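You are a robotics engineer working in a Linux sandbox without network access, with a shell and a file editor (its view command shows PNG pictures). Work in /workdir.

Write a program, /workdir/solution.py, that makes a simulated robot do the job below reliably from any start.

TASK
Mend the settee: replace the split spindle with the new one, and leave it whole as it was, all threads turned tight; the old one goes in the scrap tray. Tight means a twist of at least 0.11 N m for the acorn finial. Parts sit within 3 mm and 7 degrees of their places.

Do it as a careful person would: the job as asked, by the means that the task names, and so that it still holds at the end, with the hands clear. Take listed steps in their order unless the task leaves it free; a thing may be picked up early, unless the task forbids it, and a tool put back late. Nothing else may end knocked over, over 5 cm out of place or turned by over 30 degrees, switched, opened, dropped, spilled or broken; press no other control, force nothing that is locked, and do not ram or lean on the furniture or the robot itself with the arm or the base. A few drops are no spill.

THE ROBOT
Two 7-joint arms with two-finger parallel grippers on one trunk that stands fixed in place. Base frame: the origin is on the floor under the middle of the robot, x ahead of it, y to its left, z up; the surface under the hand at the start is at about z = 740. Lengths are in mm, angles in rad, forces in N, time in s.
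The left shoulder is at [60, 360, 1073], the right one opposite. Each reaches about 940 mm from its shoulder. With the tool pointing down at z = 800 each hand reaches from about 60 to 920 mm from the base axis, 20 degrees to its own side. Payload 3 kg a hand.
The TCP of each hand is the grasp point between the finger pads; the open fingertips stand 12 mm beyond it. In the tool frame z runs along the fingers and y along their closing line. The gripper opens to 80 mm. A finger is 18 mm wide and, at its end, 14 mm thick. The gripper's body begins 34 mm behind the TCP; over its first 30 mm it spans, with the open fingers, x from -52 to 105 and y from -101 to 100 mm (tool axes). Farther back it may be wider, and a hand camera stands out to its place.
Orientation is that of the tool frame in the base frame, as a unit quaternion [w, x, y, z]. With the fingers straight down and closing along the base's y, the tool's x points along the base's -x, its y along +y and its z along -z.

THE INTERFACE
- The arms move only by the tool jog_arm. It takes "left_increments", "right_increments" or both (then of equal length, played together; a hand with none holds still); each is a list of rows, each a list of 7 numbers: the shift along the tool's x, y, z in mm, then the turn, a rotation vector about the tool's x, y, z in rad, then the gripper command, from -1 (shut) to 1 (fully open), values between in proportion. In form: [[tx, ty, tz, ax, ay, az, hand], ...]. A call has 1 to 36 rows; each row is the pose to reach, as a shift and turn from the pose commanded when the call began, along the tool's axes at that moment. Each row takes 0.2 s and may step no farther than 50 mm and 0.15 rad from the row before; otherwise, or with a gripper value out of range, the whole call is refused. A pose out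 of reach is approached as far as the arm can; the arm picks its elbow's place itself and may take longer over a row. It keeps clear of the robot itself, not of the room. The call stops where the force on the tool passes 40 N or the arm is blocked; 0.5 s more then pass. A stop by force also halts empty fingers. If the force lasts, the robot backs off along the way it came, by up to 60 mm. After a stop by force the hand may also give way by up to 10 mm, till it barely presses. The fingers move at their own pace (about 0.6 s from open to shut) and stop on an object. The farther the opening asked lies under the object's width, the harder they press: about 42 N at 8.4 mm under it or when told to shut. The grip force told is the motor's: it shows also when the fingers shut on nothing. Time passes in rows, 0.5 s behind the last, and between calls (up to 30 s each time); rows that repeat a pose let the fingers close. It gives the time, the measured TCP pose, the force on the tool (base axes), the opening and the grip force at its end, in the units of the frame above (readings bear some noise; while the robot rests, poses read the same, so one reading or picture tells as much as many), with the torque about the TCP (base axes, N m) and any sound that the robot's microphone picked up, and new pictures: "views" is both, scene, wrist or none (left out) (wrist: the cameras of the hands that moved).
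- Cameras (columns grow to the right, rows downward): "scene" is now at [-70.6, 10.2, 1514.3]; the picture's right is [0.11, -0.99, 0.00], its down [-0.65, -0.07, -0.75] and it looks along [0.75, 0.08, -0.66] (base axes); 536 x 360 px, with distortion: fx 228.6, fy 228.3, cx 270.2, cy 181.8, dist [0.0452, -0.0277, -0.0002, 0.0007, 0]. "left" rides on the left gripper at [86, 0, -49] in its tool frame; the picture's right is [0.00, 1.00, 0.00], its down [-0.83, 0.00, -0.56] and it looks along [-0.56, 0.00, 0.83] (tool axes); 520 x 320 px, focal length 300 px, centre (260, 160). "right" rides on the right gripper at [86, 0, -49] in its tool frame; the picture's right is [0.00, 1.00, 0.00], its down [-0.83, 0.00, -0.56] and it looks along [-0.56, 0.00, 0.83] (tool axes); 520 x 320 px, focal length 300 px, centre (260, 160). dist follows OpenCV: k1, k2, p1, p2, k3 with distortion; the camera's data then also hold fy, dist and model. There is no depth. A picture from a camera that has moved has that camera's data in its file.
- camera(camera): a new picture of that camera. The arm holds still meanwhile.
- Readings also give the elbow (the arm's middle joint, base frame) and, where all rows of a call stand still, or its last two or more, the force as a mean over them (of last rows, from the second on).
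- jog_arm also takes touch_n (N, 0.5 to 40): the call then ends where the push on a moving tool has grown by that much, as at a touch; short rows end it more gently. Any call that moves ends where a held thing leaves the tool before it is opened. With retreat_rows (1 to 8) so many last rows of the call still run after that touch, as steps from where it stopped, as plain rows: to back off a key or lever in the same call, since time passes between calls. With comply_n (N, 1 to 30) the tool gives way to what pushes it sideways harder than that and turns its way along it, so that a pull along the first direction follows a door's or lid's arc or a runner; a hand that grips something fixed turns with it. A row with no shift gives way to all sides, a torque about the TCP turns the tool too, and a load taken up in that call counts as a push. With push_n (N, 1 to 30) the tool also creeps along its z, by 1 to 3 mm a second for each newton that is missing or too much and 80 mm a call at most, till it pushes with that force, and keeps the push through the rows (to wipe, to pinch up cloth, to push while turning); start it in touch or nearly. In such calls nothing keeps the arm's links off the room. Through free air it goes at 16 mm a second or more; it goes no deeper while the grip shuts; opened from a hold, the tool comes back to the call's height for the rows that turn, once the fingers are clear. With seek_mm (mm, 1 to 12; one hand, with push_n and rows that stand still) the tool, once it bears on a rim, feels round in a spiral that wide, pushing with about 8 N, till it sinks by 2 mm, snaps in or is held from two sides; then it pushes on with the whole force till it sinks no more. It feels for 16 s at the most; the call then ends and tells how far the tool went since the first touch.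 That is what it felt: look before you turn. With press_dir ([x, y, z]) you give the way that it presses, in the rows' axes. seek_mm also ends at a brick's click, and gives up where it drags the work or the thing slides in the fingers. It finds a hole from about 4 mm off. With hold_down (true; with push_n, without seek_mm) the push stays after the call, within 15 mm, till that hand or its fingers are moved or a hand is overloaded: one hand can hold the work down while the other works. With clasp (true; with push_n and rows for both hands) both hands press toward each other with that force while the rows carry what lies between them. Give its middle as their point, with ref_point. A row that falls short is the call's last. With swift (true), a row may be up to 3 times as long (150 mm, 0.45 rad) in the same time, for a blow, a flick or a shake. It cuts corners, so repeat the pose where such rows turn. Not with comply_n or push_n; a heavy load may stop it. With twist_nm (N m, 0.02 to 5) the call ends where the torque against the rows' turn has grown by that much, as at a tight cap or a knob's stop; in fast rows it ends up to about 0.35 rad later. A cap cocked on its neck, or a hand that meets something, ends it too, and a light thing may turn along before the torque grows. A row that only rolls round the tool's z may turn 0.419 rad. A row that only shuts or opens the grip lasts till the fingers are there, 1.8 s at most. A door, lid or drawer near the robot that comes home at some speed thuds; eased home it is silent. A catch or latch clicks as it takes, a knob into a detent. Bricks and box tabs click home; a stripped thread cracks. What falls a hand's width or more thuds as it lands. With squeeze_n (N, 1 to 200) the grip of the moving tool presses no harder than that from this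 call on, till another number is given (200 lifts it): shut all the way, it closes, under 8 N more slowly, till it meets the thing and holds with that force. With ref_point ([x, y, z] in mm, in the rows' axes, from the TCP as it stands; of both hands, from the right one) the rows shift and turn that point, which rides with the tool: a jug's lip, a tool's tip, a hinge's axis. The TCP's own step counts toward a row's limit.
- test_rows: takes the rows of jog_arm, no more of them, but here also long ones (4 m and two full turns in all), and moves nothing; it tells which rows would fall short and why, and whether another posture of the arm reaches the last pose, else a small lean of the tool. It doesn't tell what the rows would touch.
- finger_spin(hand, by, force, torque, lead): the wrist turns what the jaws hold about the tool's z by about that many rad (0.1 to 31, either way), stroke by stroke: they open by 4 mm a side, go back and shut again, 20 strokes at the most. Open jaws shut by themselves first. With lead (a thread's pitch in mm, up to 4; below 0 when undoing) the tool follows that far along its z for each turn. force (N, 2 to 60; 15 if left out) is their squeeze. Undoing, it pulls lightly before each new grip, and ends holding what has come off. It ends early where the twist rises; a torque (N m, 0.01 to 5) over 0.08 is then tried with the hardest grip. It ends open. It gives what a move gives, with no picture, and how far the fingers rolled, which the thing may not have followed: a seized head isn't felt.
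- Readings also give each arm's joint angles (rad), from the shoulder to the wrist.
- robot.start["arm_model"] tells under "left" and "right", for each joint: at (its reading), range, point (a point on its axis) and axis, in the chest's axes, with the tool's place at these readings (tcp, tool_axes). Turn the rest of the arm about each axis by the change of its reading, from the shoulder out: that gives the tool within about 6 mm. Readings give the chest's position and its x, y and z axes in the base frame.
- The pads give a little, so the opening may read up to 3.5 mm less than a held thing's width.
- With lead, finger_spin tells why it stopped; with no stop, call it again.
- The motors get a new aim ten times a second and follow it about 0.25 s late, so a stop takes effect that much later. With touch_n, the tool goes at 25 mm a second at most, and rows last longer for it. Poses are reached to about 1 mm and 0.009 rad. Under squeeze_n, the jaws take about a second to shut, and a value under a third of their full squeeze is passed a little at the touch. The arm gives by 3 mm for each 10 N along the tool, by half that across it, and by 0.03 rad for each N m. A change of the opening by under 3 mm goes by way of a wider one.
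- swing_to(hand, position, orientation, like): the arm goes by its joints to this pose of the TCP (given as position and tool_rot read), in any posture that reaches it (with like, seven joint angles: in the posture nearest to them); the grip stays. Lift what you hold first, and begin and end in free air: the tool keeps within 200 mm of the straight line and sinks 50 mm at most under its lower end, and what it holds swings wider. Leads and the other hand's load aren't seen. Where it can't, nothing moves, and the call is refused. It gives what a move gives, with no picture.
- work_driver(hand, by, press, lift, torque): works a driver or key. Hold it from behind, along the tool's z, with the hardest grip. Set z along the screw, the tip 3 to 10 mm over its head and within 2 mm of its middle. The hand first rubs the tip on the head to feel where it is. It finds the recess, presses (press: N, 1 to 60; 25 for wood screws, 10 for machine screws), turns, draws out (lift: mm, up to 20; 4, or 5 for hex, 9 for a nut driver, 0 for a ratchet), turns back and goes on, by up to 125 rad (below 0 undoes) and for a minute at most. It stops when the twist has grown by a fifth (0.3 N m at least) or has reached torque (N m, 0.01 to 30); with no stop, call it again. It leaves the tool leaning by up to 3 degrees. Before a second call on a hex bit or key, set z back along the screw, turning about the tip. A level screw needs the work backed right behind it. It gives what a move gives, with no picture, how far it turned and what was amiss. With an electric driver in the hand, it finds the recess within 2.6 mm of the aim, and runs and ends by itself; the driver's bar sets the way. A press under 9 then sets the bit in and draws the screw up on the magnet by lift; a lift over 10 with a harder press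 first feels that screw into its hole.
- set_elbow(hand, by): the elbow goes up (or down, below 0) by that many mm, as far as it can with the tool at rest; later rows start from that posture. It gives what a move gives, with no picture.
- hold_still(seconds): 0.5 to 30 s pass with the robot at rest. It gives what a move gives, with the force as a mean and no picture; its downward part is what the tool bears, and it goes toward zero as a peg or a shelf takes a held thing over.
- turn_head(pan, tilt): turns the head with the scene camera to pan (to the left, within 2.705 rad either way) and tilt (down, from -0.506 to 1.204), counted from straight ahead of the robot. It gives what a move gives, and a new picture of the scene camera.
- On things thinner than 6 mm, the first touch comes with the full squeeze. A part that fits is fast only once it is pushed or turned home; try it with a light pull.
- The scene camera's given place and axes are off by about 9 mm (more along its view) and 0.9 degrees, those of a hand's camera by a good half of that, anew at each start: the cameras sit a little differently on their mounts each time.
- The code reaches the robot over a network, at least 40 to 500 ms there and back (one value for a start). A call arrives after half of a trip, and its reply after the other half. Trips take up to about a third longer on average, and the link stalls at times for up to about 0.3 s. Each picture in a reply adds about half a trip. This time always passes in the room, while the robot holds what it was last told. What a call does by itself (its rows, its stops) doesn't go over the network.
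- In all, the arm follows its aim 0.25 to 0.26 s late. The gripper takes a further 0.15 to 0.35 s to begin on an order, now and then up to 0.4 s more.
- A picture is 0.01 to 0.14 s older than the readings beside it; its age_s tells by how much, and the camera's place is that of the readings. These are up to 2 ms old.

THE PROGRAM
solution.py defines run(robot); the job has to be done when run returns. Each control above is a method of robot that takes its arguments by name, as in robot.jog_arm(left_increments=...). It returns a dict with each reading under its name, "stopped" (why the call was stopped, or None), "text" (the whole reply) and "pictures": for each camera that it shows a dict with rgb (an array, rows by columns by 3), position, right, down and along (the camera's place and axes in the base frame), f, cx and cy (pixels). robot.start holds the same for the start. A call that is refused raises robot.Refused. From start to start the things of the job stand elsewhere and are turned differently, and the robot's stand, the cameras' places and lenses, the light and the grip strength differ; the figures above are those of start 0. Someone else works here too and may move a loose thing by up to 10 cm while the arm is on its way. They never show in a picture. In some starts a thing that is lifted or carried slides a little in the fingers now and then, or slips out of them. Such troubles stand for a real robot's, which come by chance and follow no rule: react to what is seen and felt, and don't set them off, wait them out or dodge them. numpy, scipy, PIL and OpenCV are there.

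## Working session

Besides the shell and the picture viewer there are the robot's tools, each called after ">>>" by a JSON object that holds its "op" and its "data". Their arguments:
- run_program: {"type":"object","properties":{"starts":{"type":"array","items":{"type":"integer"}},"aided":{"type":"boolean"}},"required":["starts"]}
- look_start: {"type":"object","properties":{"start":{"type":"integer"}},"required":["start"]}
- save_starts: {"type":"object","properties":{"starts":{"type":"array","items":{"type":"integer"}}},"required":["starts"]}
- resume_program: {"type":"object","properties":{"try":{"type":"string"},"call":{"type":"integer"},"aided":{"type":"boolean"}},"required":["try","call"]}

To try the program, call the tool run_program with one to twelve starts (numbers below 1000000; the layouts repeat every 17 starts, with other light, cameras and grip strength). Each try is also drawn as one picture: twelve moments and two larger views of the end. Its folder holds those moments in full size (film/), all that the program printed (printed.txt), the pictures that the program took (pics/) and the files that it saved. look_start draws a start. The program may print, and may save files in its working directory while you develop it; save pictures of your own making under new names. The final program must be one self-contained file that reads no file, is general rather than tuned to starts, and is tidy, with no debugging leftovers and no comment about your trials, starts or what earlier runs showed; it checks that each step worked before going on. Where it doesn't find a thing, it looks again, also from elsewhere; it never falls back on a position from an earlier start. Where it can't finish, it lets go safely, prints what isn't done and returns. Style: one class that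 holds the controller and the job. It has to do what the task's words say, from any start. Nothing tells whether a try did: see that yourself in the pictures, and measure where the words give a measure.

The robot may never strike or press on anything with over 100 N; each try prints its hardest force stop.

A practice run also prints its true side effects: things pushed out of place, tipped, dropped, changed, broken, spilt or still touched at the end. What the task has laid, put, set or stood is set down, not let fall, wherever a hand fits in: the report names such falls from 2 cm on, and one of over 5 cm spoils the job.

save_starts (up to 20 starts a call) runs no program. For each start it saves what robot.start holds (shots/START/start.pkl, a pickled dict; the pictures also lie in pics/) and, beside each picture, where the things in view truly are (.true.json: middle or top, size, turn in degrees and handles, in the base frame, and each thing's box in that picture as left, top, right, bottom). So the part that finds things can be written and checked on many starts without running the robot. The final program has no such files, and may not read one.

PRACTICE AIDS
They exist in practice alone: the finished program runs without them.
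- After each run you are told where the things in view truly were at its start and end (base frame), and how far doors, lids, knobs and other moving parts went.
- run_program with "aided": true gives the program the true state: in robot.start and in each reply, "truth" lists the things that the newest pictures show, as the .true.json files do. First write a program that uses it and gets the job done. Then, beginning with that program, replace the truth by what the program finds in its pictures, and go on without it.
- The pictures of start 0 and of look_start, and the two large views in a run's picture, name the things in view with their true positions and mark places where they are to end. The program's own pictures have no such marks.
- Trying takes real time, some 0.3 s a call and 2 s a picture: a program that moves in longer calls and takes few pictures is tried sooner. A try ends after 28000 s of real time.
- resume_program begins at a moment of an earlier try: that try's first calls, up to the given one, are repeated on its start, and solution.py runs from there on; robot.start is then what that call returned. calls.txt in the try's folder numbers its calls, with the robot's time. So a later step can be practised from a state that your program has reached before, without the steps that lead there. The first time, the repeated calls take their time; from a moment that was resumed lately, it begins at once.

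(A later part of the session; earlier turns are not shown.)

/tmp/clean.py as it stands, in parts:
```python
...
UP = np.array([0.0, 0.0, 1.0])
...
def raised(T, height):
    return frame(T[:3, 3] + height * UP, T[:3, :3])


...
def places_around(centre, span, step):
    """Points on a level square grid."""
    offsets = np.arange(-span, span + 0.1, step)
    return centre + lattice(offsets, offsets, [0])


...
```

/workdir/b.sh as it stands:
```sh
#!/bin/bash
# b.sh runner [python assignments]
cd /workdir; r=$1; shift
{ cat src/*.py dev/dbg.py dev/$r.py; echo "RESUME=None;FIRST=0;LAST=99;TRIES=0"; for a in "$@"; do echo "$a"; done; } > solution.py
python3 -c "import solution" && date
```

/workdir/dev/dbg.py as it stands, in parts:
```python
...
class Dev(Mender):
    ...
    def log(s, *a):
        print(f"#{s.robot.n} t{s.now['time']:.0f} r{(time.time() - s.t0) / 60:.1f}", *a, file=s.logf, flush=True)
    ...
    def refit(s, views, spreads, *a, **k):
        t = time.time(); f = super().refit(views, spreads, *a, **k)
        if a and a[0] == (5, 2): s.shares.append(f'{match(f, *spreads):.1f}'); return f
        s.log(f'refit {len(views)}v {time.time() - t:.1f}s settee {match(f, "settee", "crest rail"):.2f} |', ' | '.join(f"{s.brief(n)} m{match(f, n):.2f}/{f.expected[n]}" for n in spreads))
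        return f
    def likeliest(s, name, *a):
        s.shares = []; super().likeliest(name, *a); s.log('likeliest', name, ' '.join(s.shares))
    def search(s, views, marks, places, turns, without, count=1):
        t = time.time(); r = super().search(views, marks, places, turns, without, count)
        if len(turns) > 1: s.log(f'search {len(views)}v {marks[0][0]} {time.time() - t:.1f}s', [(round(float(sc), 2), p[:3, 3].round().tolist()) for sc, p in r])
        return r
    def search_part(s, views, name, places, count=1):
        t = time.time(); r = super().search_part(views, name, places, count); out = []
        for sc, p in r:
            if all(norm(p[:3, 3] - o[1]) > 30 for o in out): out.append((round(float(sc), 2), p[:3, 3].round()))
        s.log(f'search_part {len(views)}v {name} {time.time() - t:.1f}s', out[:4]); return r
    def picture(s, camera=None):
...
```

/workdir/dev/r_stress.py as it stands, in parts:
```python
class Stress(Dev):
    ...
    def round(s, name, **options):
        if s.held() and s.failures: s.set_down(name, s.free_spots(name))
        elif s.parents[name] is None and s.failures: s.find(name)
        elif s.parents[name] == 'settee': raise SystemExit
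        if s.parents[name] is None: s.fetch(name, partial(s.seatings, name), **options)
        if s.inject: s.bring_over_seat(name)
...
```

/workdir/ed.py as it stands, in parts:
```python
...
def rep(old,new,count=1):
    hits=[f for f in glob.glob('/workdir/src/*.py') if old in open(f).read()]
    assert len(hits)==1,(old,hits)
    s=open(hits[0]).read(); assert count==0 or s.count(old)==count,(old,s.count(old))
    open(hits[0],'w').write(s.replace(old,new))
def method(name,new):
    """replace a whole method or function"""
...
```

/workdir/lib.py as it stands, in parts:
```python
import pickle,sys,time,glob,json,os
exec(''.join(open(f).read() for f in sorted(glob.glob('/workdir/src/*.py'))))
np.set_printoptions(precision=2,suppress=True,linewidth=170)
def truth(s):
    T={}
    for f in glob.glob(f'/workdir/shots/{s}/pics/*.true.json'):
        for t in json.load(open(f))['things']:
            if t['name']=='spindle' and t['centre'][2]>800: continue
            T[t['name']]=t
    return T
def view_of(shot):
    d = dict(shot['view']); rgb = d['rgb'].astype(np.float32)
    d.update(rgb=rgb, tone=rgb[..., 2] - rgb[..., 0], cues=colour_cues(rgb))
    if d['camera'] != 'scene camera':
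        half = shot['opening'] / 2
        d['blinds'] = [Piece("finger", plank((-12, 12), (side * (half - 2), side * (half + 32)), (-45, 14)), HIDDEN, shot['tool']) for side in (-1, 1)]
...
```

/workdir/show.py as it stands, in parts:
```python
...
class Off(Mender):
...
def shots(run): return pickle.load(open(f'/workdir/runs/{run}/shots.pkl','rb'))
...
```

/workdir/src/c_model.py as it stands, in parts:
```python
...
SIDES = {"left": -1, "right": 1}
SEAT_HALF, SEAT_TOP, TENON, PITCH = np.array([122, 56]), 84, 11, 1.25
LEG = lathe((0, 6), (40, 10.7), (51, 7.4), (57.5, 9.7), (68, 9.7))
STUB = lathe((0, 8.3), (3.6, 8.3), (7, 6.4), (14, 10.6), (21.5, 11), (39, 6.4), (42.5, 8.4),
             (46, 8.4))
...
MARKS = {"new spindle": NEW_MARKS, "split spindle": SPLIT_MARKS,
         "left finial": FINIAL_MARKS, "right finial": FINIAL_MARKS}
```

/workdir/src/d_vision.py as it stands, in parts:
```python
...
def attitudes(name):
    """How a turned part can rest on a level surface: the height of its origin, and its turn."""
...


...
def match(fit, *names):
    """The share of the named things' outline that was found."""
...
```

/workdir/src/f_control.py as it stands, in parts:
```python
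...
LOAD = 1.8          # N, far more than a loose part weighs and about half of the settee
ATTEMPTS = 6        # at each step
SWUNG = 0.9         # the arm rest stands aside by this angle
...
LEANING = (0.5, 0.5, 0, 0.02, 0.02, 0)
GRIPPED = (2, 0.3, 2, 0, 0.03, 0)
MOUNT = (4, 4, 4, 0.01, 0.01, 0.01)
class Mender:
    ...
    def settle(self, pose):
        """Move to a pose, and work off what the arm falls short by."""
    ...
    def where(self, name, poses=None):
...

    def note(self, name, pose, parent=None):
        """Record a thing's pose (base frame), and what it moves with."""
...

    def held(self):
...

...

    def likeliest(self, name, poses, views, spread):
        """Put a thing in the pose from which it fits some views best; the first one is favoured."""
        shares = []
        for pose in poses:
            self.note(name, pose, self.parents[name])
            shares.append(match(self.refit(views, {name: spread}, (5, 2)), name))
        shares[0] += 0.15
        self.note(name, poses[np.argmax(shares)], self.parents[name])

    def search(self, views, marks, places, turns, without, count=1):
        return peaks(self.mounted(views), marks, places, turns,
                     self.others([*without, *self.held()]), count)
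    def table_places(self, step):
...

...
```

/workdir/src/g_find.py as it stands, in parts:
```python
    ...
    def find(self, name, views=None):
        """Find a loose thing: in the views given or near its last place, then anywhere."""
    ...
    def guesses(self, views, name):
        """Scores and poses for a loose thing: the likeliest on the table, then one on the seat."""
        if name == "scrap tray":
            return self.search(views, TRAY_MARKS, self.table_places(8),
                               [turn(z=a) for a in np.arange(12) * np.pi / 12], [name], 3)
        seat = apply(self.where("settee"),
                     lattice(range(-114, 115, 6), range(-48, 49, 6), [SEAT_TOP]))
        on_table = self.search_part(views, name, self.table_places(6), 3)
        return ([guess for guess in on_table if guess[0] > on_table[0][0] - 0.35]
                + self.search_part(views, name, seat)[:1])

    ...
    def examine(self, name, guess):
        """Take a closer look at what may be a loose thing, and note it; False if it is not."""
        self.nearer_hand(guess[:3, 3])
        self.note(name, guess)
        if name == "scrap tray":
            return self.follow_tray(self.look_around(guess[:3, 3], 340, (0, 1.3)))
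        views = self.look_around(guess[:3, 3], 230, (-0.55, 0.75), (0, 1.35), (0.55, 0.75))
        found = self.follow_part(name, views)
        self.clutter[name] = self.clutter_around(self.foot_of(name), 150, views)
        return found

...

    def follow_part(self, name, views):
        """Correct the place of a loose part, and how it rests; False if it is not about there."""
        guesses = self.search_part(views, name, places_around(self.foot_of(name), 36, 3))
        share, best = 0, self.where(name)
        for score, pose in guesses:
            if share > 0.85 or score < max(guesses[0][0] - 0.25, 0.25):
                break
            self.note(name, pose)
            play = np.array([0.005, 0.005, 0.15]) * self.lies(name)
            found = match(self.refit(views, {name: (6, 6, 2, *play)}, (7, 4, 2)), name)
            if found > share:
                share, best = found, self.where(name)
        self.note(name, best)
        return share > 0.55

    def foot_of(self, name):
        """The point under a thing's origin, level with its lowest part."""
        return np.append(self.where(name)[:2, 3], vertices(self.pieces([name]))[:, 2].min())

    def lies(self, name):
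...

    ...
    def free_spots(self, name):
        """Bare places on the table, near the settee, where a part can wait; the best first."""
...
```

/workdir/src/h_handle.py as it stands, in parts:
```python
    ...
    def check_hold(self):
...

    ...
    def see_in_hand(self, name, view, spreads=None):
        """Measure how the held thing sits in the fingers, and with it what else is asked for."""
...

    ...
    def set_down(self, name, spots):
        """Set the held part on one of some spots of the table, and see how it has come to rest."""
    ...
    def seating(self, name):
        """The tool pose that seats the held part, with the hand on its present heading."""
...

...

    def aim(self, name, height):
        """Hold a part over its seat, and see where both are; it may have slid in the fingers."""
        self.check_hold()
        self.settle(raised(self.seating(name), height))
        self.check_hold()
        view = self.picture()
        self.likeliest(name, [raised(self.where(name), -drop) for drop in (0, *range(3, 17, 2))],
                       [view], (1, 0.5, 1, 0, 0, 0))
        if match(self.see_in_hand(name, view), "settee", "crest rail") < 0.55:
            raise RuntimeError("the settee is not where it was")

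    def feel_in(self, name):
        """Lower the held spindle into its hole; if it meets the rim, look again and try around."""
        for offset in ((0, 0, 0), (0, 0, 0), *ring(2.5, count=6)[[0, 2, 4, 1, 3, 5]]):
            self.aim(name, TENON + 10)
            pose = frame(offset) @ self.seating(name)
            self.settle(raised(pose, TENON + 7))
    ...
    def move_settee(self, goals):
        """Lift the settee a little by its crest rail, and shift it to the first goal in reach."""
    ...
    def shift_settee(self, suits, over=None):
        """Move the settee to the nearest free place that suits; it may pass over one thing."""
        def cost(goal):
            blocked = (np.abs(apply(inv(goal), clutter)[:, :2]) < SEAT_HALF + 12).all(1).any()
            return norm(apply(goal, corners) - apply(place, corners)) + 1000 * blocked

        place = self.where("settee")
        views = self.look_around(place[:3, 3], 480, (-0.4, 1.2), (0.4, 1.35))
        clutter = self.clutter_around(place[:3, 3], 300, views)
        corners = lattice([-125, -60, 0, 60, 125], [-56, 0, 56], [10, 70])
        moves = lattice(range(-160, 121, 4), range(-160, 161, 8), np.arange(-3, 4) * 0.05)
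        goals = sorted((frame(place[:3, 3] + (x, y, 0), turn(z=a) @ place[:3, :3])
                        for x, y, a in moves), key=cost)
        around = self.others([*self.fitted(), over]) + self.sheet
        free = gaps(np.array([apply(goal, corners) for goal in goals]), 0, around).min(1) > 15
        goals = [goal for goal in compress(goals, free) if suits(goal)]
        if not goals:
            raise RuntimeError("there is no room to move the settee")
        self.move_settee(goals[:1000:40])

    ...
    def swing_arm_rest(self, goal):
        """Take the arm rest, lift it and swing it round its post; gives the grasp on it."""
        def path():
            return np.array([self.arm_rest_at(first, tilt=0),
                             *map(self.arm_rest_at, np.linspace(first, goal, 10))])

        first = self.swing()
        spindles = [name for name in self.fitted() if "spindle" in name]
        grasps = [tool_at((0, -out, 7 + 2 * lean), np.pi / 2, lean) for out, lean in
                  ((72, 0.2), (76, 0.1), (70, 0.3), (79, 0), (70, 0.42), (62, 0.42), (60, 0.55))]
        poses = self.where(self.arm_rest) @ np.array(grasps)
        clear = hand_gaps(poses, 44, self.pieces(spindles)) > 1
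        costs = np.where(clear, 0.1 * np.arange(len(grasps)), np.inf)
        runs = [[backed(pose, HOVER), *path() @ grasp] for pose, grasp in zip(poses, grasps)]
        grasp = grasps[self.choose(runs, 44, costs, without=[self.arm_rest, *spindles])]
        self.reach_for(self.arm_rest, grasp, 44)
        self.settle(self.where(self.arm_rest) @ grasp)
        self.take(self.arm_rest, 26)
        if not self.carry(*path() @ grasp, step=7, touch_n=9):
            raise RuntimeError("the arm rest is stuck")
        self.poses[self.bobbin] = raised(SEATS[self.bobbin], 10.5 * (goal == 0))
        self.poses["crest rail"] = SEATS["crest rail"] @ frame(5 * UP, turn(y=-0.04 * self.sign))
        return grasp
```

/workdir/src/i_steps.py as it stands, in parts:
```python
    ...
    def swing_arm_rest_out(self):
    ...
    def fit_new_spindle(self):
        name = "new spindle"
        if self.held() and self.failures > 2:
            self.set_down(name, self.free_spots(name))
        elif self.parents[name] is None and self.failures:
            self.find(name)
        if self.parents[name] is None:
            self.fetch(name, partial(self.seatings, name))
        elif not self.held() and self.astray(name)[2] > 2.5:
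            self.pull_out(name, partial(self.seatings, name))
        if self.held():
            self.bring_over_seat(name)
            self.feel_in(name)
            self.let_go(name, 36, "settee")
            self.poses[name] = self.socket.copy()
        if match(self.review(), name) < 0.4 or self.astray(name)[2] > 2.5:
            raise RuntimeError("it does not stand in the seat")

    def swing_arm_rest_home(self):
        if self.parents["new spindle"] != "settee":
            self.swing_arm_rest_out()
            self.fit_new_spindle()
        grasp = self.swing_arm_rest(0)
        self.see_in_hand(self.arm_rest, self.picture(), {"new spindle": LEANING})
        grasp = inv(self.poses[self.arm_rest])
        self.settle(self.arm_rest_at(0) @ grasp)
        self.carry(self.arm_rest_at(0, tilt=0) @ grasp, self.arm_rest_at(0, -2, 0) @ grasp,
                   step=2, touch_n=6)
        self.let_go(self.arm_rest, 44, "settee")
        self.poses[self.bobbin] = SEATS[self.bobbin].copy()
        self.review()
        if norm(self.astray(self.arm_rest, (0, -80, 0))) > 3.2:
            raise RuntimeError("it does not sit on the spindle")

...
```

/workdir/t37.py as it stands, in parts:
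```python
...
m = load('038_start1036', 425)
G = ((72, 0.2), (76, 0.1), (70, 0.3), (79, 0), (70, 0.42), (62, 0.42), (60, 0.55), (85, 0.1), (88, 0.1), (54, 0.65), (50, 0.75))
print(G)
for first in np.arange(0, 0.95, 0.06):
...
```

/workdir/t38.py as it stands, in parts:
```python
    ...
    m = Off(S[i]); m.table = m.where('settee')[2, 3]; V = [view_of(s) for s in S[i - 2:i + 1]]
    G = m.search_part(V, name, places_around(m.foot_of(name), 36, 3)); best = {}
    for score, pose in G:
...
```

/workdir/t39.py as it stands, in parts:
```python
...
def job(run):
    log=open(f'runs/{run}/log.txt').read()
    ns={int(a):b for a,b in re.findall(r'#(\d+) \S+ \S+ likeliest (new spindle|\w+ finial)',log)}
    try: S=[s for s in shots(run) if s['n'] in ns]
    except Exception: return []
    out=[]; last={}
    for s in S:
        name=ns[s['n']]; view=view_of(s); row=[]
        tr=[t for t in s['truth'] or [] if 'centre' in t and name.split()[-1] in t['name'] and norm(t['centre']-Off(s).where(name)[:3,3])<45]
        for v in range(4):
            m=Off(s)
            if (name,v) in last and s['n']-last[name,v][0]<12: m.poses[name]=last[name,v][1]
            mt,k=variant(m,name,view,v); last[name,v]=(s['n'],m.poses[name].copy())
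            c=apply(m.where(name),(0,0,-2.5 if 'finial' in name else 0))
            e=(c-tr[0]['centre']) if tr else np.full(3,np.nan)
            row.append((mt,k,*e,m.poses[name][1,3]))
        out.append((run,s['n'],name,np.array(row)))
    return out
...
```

```bash
cd /workdir; cat > e42.py <<'E'
from ed import *
method('follow_part', '''
    def follow_part(self, name, views):
        """Correct the place of a loose part, and how it rests; False if it is not about there."""
        foot, share, best = self.foot_of(name), 0, self.where(name)
        guesses = self.search_part(views, name, [places_around((*foot[:2], level), 36, 3)
                                                 for level in (foot[2], self.table + BLOCK_TOP)])
        for score, pose in guesses:
            if share > 0.85 or score < max(guesses[0][0] - 0.25, 0.25):
                break
            self.note(name, pose)
            play = np.array([0.005, 0.005, 0.15]) * self.lies(name)
            found = match(self.refit(views, {name: (6, 6, 2, *play)}, (7, 4, 2)), name)
            if found > share:
                share, best = found, self.where(name)
        self.note(name, best)
        self.note(name, raised(best, max(self.table - self.foot_of(name)[2], 0)))
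        return share > 0.55
''')
method('search_part', '''
    def search_part(self, views, name, surfaces, count=1):
        """Scores and poses, the best first, for a part that rests on one of some surfaces."""
        guesses = []
        for places, (height, R) in product(surfaces, attitudes(name)):
            support = "settee" if places[0, 2] > self.table + 50 else "scrap tray"
            guesses += self.search(views, MARKS[name], places + height * UP, [R], [name, support],
                                   count)
        return sorted(guesses, key=lambda guess: -guess[0])
''')
rep("self.search_part(views, name, self.table_places(6), 3)", "self.search_part(views, name, [self.table_places(6)], 3)")
rep("self.search_part(views, name, seat)[:1]", "self.search_part(views, name, [seat])[:1]")
rep('''SEAT_HALF, SEAT_TOP, TENON, PITCH = np.array([122, 56]), 84, 11, 1.25
''', '''SEAT_HALF, SEAT_TOP, TENON, PITCH = np.array([122, 56]), 84, 11, 1.25
BLOCK_TOP = 22      # of the block in which the new spindle stands
''')
method('likeliest', '''
    def likeliest(self, name, poses, views, spread):
        """Fit a thing to some views from several poses, and keep the best; the first is favoured."""
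        shares, fitted = [], []
        for pose in poses:
            self.note(name, pose, self.parents[name])
            shares.append(match(self.refit(views, {name: spread}, (10, 5, 2)), name))
            fitted.append(self.poses[name])
        shares[0] += 0.15
        self.poses[name] = fitted[np.argmax(shares)]
''')
rep("GRIPPED = (2, 0.3, 2, 0, 0.03, 0)", "GRIPPED = (1.5, 1, 1.5, 0, 0.03, 0)")
method('aim', '''
    def aim(self, name, height):
        """Hold a part over its seat, and see where both are; it may have slid in the fingers."""
        self.check_hold()
        self.settle(raised(self.seating(name), height))
        self.check_hold()
        view, before = self.picture(), self.poses[name]
        self.likeliest(name, [raised(self.where(name), -drop) for drop in (0, *range(3, 17, 2))],
                       [view], (1, 1.5, 1, 0, 0, 0))
        fit = self.see_in_hand(name, view)
        if match(fit, name) < 0.5:
            self.poses[name] = before
        self.poses[name][1, 3] = 0      # the fingers centre it
        if match(fit, "settee", "crest rail") < 0.55:
            raise RuntimeError("the settee is not where it was")
''')
rep('''                  ((72, 0.2), (76, 0.1), (70, 0.3), (79, 0), (70, 0.42), (62, 0.42), (60, 0.55))]''',
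    '''                  ((72, 0.2), (76, 0.1), (70, 0.3), (79, 0), (70, 0.42), (62, 0.42), (60, 0.55),
                   (85, 0.1), (88, 0.1))]''')
rep("        self.move_settee(goals[:1000:40])", "        self.move_settee([goals[k] for k in np.geomspace(1, len(goals), 40).astype(int) - 1])")
rep('''        if self.held() and self.failures > 2:
            self.set_down(name, self.free_spots(name))
        elif self.parents[name] is None and self.failures:
            self.find(name)
''', '''        if self.held() and self.failures % 2 == 0:
            self.set_down(name, self.free_spots(name))
        elif self.parents[name] is None and self.failures:
            self.swing_arm_rest_out()
            self.find(name)
''')
rep('''            self.swing_arm_rest_out()
            self.fit_new_spindle()
''', '''            self.fit_new_spindle()
''')
rep("ATTEMPTS = 6 ", "ATTEMPTS = 8 ")
E
python3 e42.py; sed -i 's/a\[0\] == (5, 2)/a[0] == (10, 5, 2)/' dev/dbg.py; awk 'length>100' src/*.py; cat t38.py | head -30; cat t37.py
```

```text
        """Fit a thing to some views from several poses, and keep the best; the first is favoured."""
from show import *
import re
for run, n in (('038_start1045', 502), ('038_start1045', 580), ('038_start1045', 522), ('038_start1035', 649), ('038_start1035', 696), ('038_start1042', 424)):
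    S = shots(run); name = 'right finial'; i = max(j for j, s in enumerate(S) if s['n'] <= n)
    m = Off(S[i]); m.table = m.where('settee')[2, 3]; V = [view_of(s) for s in S[i - 2:i + 1]]
    G = m.search_part(V, name, places_around(m.foot_of(name), 36, 3)); best = {}
    for score, pose in G:
        m.note(name, pose); play = np.array([0.005, 0.005, 0.15]) * m.lies(name); tilt = round(np.degrees(np.arccos(pose[2, 2])))
        if score < G[0][0] - 0.25 and tilt: continue
        f = match(m.refit(V, {name: (6, 6, 2, *play)}, (7, 4, 2)), name)
        if f > best.get(tilt, (0,))[0]: best[tilt] = (round(f, 2), round(float(score), 2), round(m.foot_of(name)[2] - m.table, 1))
    print(run, n, round(float(G[0][0]), 2), best)
from t33 import *
m = load('038_start1036', 425)
G = ((72, 0.2), (76, 0.1), (70, 0.3), (79, 0), (70, 0.42), (62, 0.42), (60, 0.55), (85, 0.1), (88, 0.1), (54, 0.65), (50, 0.75))
print(G)
for first in np.arange(0, 0.95, 0.06):
    m.note(m.arm_rest, m.arm_rest_at(first, 0 if first == 0 or first > 0.22 else 10, 0), 'settee')
    path = np.array([m.arm_rest_at(first, tilt=0), *map(m.arm_rest_at, np.linspace(first, 0, 10))])
    spindles = [name for name in m.fitted() if "spindle" in name]
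    grasps = [tool_at((0, -out, 7 + 2 * lean), np.pi / 2, lean) for out, lean in G]
    poses = m.where(m.arm_rest) @ np.array(grasps)
    runs = [[backed(pose, HOVER), *path @ grasp] for pose, grasp in zip(poses, grasps)]
    out = []
    for op in (44, 36):
        clear = hand_gaps(poses, op, m.pieces(spindles)) > 1
        ok = np.isfinite([m.rate(h, runs, op, 0.0, without=[m.arm_rest, *spindles]) for h in HANDS]).any(0)
        out.append(''.join('#' if c and o else 'c' if o else '.' for c, o in zip(clear, ok)))
    print(round(first, 2), out)
```

```bash
cd /workdir; cat > e43.py <<'E'
from ed import *
rep('"""Fit a thing to some views from several poses, and keep the best; the first is favoured."""', '"""Fit a thing to some views from several poses and keep the best, favouring the first."""')
method('aim', '''
    def aim(self, name, height):
        """Hold a part over its seat, and see where both are; it may have slid in the fingers."""
        self.check_hold()
        self.settle(raised(self.seating(name), height))
        self.check_hold()
        view, before = self.picture(), self.poses[name]
        self.likeliest(name, [raised(self.where(name), -drop) for drop in (0, *range(3, 17, 2))],
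                       [view], (1, 1.5, 1, 0, 0, 0))
        fit = self.see_in_hand(name, view)
        if match(fit, name) < 0.4:
            self.poses[name] = before
            raise RuntimeError(f"the {name} is not made out between the fingers")
        self.poses[name][1, 3] = 0      # the fingers centre it
        if match(fit, "settee", "crest rail") < 0.55:
            raise RuntimeError("the settee is not where it was")
''')
E
python3 e43.py; awk 'length>100' src/*.py; cat > t40.py <<'E'
from show import *
import re
from multiprocessing import Pool
def job(a):
    run, limit = a
    L = [l for l in open(f'runs/{run}/log.txt') if re.search(r'EXAMINED (\w+ finial|\w+ spindle)', l) and "[('" in l][:limit]
    S = shots(run); out=[]
    for l in L:
        n = int(l.split()[0][1:]); name = re.search(r'\w+ (finial|spindle)', l).group(0); i = max(j for j, s in enumerate(S) if s['n'] <= n)
        m = Off(S[i]); m.table = m.where('settee')[2, 3]; t = time.time()
        shares = []; rf = m.refit
        def refit(*a): f = rf(*a); shares.append(match(f, name)); return f
        m.refit = refit
        ok = m.follow_part(name, [view_of(s) for s in S[i - 2:i + 1]]); T = m.where(name)
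        print(run[9:], n, name[:9], ok, len(shares), round(max(shares,default=0), 2), T[:3, 3].round(1), 'tilt', round(np.degrees(np.arccos(np.clip(T[2, 2],-1,1)))), f'{time.time()-t:.0f}s | old', re.sub(r' +', ' ', l.split(name)[1].split('local')[0]), l.split("[(")[-1].strip()[:60], flush=True)
Pool(2).map(job, [('038_start1033', 9), ('038_start1042', 8), ('038_start1035', 8), ('038_start1045', 8), ('037_start1020', 7), ('038_start1034',5)])
E
OMP_NUM_THREADS=1 timeout 550 python3 t40.py | sort -s -k1,1 | cut -c1-190
```

```text
1020 37 new spind True 1 0.92 [642.1 326.8 774.2] tilt 0 1s | old  True [642.1 326.8 774.2] tilt 0  'spindle', [642.0, 327.0, 774.0], 0)]
1020 141 right fin True 38 0.84 [ 710.  -305.1  759.3] tilt 0 14s | old  True [ 710. -305.1 757.1] tilt 0  'acorn finial', [709.0, -305.0, 757.0], 0)]
1020 188 split spi True 1 0.75 [ 691.8 -155.2  752.6] tilt 90 2s | old  True [ 691.8 -155.2 752.6] tilt 90  'split spindle', [691.0, -155.0, 754.0], 90)]
1020 218 new spind True 6 0.84 [610.6 174.4 749.1] tilt 90 5s | old  True [610.6 174.4 749.1] tilt 90  'spindle', [611.0, 175.0, 750.0], 90)]
1020 251 new spind True 1 0.9 [610.9 174.8 748.8] tilt 90 1s | old  True [610.9 174.8 748.4] tilt 90  'spindle', [611.0, 175.0, 750.0], 90)]
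1020 271 new spind True 1 0.91 [468.3  23.1 748.8] tilt 90 1s | old  True [468.3 23.1 748.2] tilt 90  'spindle', [468.0, 24.0, 749.0], 90)]
1020 316 new spind True 1 0.93 [470.5   3.9 748.8] tilt 90 1s | old  True [470.5 3.9 748.8] tilt 90  'spindle', [471.0, 4.0, 750.0], 90)]
1033 37 new spind True 1 0.96 [521.2 210.7 772.8] tilt 0 1s | old  True [521.2 210.7 772.8] tilt 0  'spindle', [522.0, 210.0, 774.0], 0)]
1033 135 right fin True 1 0.91 [413.5  82.1 758.7] tilt 0 2s | old  True [413.5 82.1 757.2] tilt 0  'acorn finial', [413.0, 82.0, 757.0], 0)]
1033 190 split spi True 1 0.82 [ 600.1 -297.4  751.9] tilt 90 2s | old  True [ 600.1 -297.4 751.9] tilt 90  'split spindle', [600.0, -298.0, 754.0], 90)]
1033 217 new spind True 1 0.98 [508.3 281.8 748.2] tilt 90 2s | old  True [508.3 281.8 747.6] tilt 90  'spindle', [509.0, 282.0, 750.0], 90)]
1033 245 new spind True 1 0.95 [446.4 191.  770.7] tilt 90 1s | old  False [450.1 189.7 752.8] tilt 90  'spindle', [447.0, 191.0, 772.0], 90)]
1033 252 new spind False 17 0.13 [517.   64.6 832.5] tilt 90 14s | old  False [517. 64.6 832.5] tilt 90  'spindle', [447.0, 191.0, 772.0], 90)]
1033 263 new spind False 20 0.28 [ 641.1 -261.6  748.4] tilt 90 11s | old  False [ 641.1 -261.6 748.4] tilt 90  'split spindle', [600.0, -298.0, 754.0], 90)]
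1033 270 new spind False 32 0.28 [ 639.  -295.2  748.5] tilt 90 16s | old  False [ 639. -295.2 748.5] tilt 90  'split spindle', [600.0, -298.0, 754.0], 90)]
1033 279 new spind False 28 0.36 [ 640.7 -260.5  748.8] tilt 90 15s | old  False [ 640.7 -260.5 748.8] tilt 90  'split spindle', [600.0, -298.0, 754.0], 90)]
1034 41 new spind True 1 0.94 [786.3  -8.3 772.8] tilt 0 1s | old  True [786.3 -8.3 772.4] tilt 0  'spindle', [786.0, -8.0, 774.0], 0)]
1034 140 right fin True 39 0.79 [576.1 104.6 758.8] tilt 0 15s | old  True [576.1 104.6 757.3] tilt 0  'acorn finial', [576.0, 104.0, 757.0], 0)]
1034 195 split spi True 1 0.85 [ 779.9 -250.5  752.7] tilt 90 1s | old  True [ 779.9 -250.5 752.7] tilt 90  'split spindle', [780.0, -250.0, 753.0], 90)]
1034 226 new spind True 1 0.88 [458.5   0.3 748.4] tilt 90 1s | old  True [458.5 0.3 748.4] tilt 90  'spindle', [459.0, 0.0, 750.0], 90)]
1034 253 new spind True 3 0.86 [396.7  13.8 748.3] tilt 90 1s | old  True [396.7 13.8 748.1] tilt 90  'spindle', [397.0, 14.0, 749.0], 90)]
1035 37 new spind True 1 0.94 [474.7 177.3 772.2] tilt 0 1s | old  True [474.7 177.3 771.8] tilt 0  'spindle', [474.0, 177.0, 774.0], 0)]
1035 132 right fin True 9 0.94 [ 731.7 -265.3  758.2] tilt 0 4s | old  True [ 731.7 -265.3 757.8] tilt 0  'acorn finial', [732.0, -266.0, 757.0], 0)]
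1035 180 split spi True 1 0.92 [493.8 -98.5 752.1] tilt 90 1s | old  True [493.8 -98.5 752.1] tilt 90  'split spindle', [494.0, -99.0, 754.0], 90)]
1035 210 new spind True 1 0.95 [541.8 134.8 748. ] tilt 90 1s | old  True [541.8 134.8 748. ] tilt 90  'spindle', [541.0, 135.0, 750.0], 90)]
1035 240 new spind True 1 0.87 [636.3 -68.5 747.7] tilt 90 1s | old  True [636.3 -68.5 747.6] tilt 90  'spindle', [636.0, -69.0, 750.0], 90), ('split spindle', [49
1035 280 new spind True 1 0.86 [616.1 -53.  748.2] tilt 90 1s | old  True [616.1 -53. 748.2] tilt 90  'spindle', [616.0, -53.0, 750.0], 90), ('split spindle', [49
1035 310 new spind True 1 0.89 [616.3 -53.  748.2] tilt 90 1s | old  True [616.3 -53. 748.2] tilt 90  'spindle', [616.0, -53.0, 750.0], 90), ('split spindle', [49
1035 331 new spind True 1 0.94 [428.9  62.7 747.7] tilt 90 1s | old  True [428.9 62.7 746.4] tilt 90  'spindle', [428.0, 62.0, 749.0], 90), ('split spindle', [494
1042 40 new spind True 1 0.89 [625.9 167.7 773.7] tilt 0 2s | old  True [625.9 167.7 773.7] tilt 0  'spindle', [626.0, 168.0, 774.0], 0)]
1042 136 right fin True 5 0.89 [ 610.3 -349.6  759.2] tilt 0 3s | old  True [ 610.3 -349.6 757.6] tilt 0  'acorn finial', [610.0, -349.0, 757.0], 0)]
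1042 196 split spi True 1 0.86 [ 633.9 -208.7  752.3] tilt 90 3s | old  True [ 633.9 -208.7 752.3] tilt 90  'split spindle', [633.0, -208.0, 753.0], 90)]
1042 227 new spind True 1 0.92 [545.6 205.5 749.2] tilt 90 1s | old  True [545.6 205.5 749.2] tilt 90  'spindle', [546.0, 206.0, 750.0], 90)]
1042 256 new spind True 1 0.94 [367.8  39.8 749.3] tilt 90 1s | old  True [367.8 39.8 749.3] tilt 90  'spindle', [367.0, 41.0, 749.0], 90)]
1042 288 new spind True 1 0.97 [ 438.1 -136.8  748.8] tilt 90 1s | old  True [ 438.1 -136.8 747.9] tilt 90  'spindle', [438.0, -136.0, 750.0], 90)]
1042 331 new spind True 1 0.98 [ 432.6 -197.4  748.8] tilt 90 1s | old  True [ 432.6 -197.4 747. ] tilt 90  'spindle', [432.0, -197.0, 749.0], 90)]
1042 424 right fin False 39 0.55 [ 677.  -169.2  755.5] tilt 90 27s | old  False [ 677.6 -168.8 755.2] tilt 94  'acorn finial', [673.0, -172.0, 759.0], 74)]
1045 36 new spind True 1 0.95 [504.1 231.9 773.9] tilt 0 1s | old  True [504.1 231.9 773.9] tilt 0  'spindle', [505.0, 232.0, 774.0], 0)]
1045 131 right fin True 2 0.86 [ 654.3 -407.   758.9] tilt 0 2s | old  True [ 654.3 -407. 757.3] tilt 0  'acorn finial', [654.0, -407.0, 757.0], 0)]
1045 186 split spi True 1 0.85 [ 592.5 -254.6  752.1] tilt 90 2s | old  True [ 592.5 -254.6 752.1] tilt 90  'split spindle', [593.0, -255.0, 754.0], 90)]
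1045 218 new spind True 1 0.94 [522.2  -3.5 773.6] tilt 0 1s | old  True [522.2 -3.5 773.6] tilt 0  'spindle', [523.0, -4.0, 774.0], 0)]
1045 247 new spind True 1 0.93 [ 559.3 -140.   748.4] tilt 90 1s | old  True [ 559.3 -140. 747.9] tilt 90  'spindle', [559.0, -140.0, 750.0], 90), ('split spindle', [5
1045 337 right fin True 4 0.92 [ 734.7 -394.   758.9] tilt 0 2s | old  True [ 734.7 -394. 758.6] tilt 0  'acorn finial', [735.0, -394.0, 757.0], 0)]
1045 364 right fin True 4 0.87 [ 662.8 -389.   752.9] tilt 90 3s | old  True [ 662.7 -389. 752.7] tilt 90  'acorn finial', [661.0, -389.0, 754.0], 90)]
1045 390 right fin True 37 0.85 [440.7  17.3 758.9] tilt 0 9s | old  True [440.7 17.3 757.2] tilt 0  'acorn finial', [441.0, 17.0, 757.0], 0)]
```

```bash
cd /workdir; sed -i 's/def search_part(s, views, name, places, count=1):/def search_part(s, views, name, places, count=1):/' dev/dbg.py; time (seq 0 16 | OMP_NUM_THREADS=1 xargs -P 2 -n 1 python3 plan.py 2>&1 | cut -c1-150 | tail -40); ./b.sh r_steps
```

```text
1 ok 217 44 llrrrrrlrlll 22s [('l', 165, 0.45, 63), ('r', -14, 0.45, 63), ('r', -14, 0.45, 63)]
0 ok 238 52 llrrrlrrrlll 28s [('l', 180, 0.45, 64), ('r', -14, 0.45, 63), ('r', -14, 0.45, 63)]
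2 ok 215 44 llrrrrrrrlll 23s [('l', -165, 0.3, 54), ('r', 14, 0.45, 63), ('r', 14, 0.45, 63)]
3 ok 223 44 llrlrlllrlll 20s [('l', -165, 0.45, 63), ('r', -14, 0.45, 63), ('r', -14, 0.45, 63)]
4 ok 218 44 llrrrlrrrlll 23s [('l', -165, 0.45, 63), ('r', -14, 0.45, 63), ('r', -14, 0.45, 63)]
5 ok 221 44 llrrrlrrrlll 20s [('l', 179, 0.45, 64), ('r', 0, 0.45, 64), ('r', 0, 0.45, 64)]
7 ok 225 44 llllrlllrlll 22s [('l', -165, 0.45, 63), ('r', 0, 0.45, 64), ('r', 0, 0.45, 64)]
6 ok 245 52 lllrrlrrrlll 26s [('l', -180, 0.45, 64), ('r', 0, 0.45, 64), ('r', 0, 0.45, 64)]
8 ok 218 44 llrrrlrrrlll 21s [('l', 180, 0.45, 64), ('r', 0, 0.45, 64), ('r', 0, 0.45, 64)]
9 ok 218 44 llrrrlrrrlll 22s [('l', 180, 0.45, 64), ('r', 0, 0.45, 64), ('r', 0, 0.45, 64)]
10 ok 239 52 llrrrrrrrlrr 27s [('l', 180, 0.45, 64), ('r', 0, 0.45, 64), ('r', 0, 0.45, 64)]
11 ok 218 44 llrrrlllrlll 25s [('l', -165, 0.45, 63), ('r', 0, 0.45, 64), ('r', 0, 0.45, 64)]
13 ok 223 44 lllrrlrrrlll 23s [('l', -180, 0.45, 64), ('r', 0, 0.45, 64), ('r', 0, 0.45, 64)]
12 ok 241 52 llrrrlllrlll 29s [('l', -165, 0.45, 63), ('r', 14, 0.45, 63), ('r', 14, 0.45, 63)]
14 ok 221 44 llllrllrrlll 21s [('l', -165, 0.45, 63), ('r', 0, 0.45, 64), ('r', 0, 0.45, 64)]
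15 ok 211 44 llrrrrrrrlll 20s [('l', -179, 0.45, 64), ('r', 14, 0.45, 63), ('r', 14, 0.45, 63)]
16 ok 215 44 llrrrlrrrlll 17s [('l', -180, 0.45, 64), ('r', 0, 0.15, 46), ('r', 0, 0.15, 46)]
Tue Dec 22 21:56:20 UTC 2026
real	3m28.940s
user	6m7.500s
sys	0m3.091s
```

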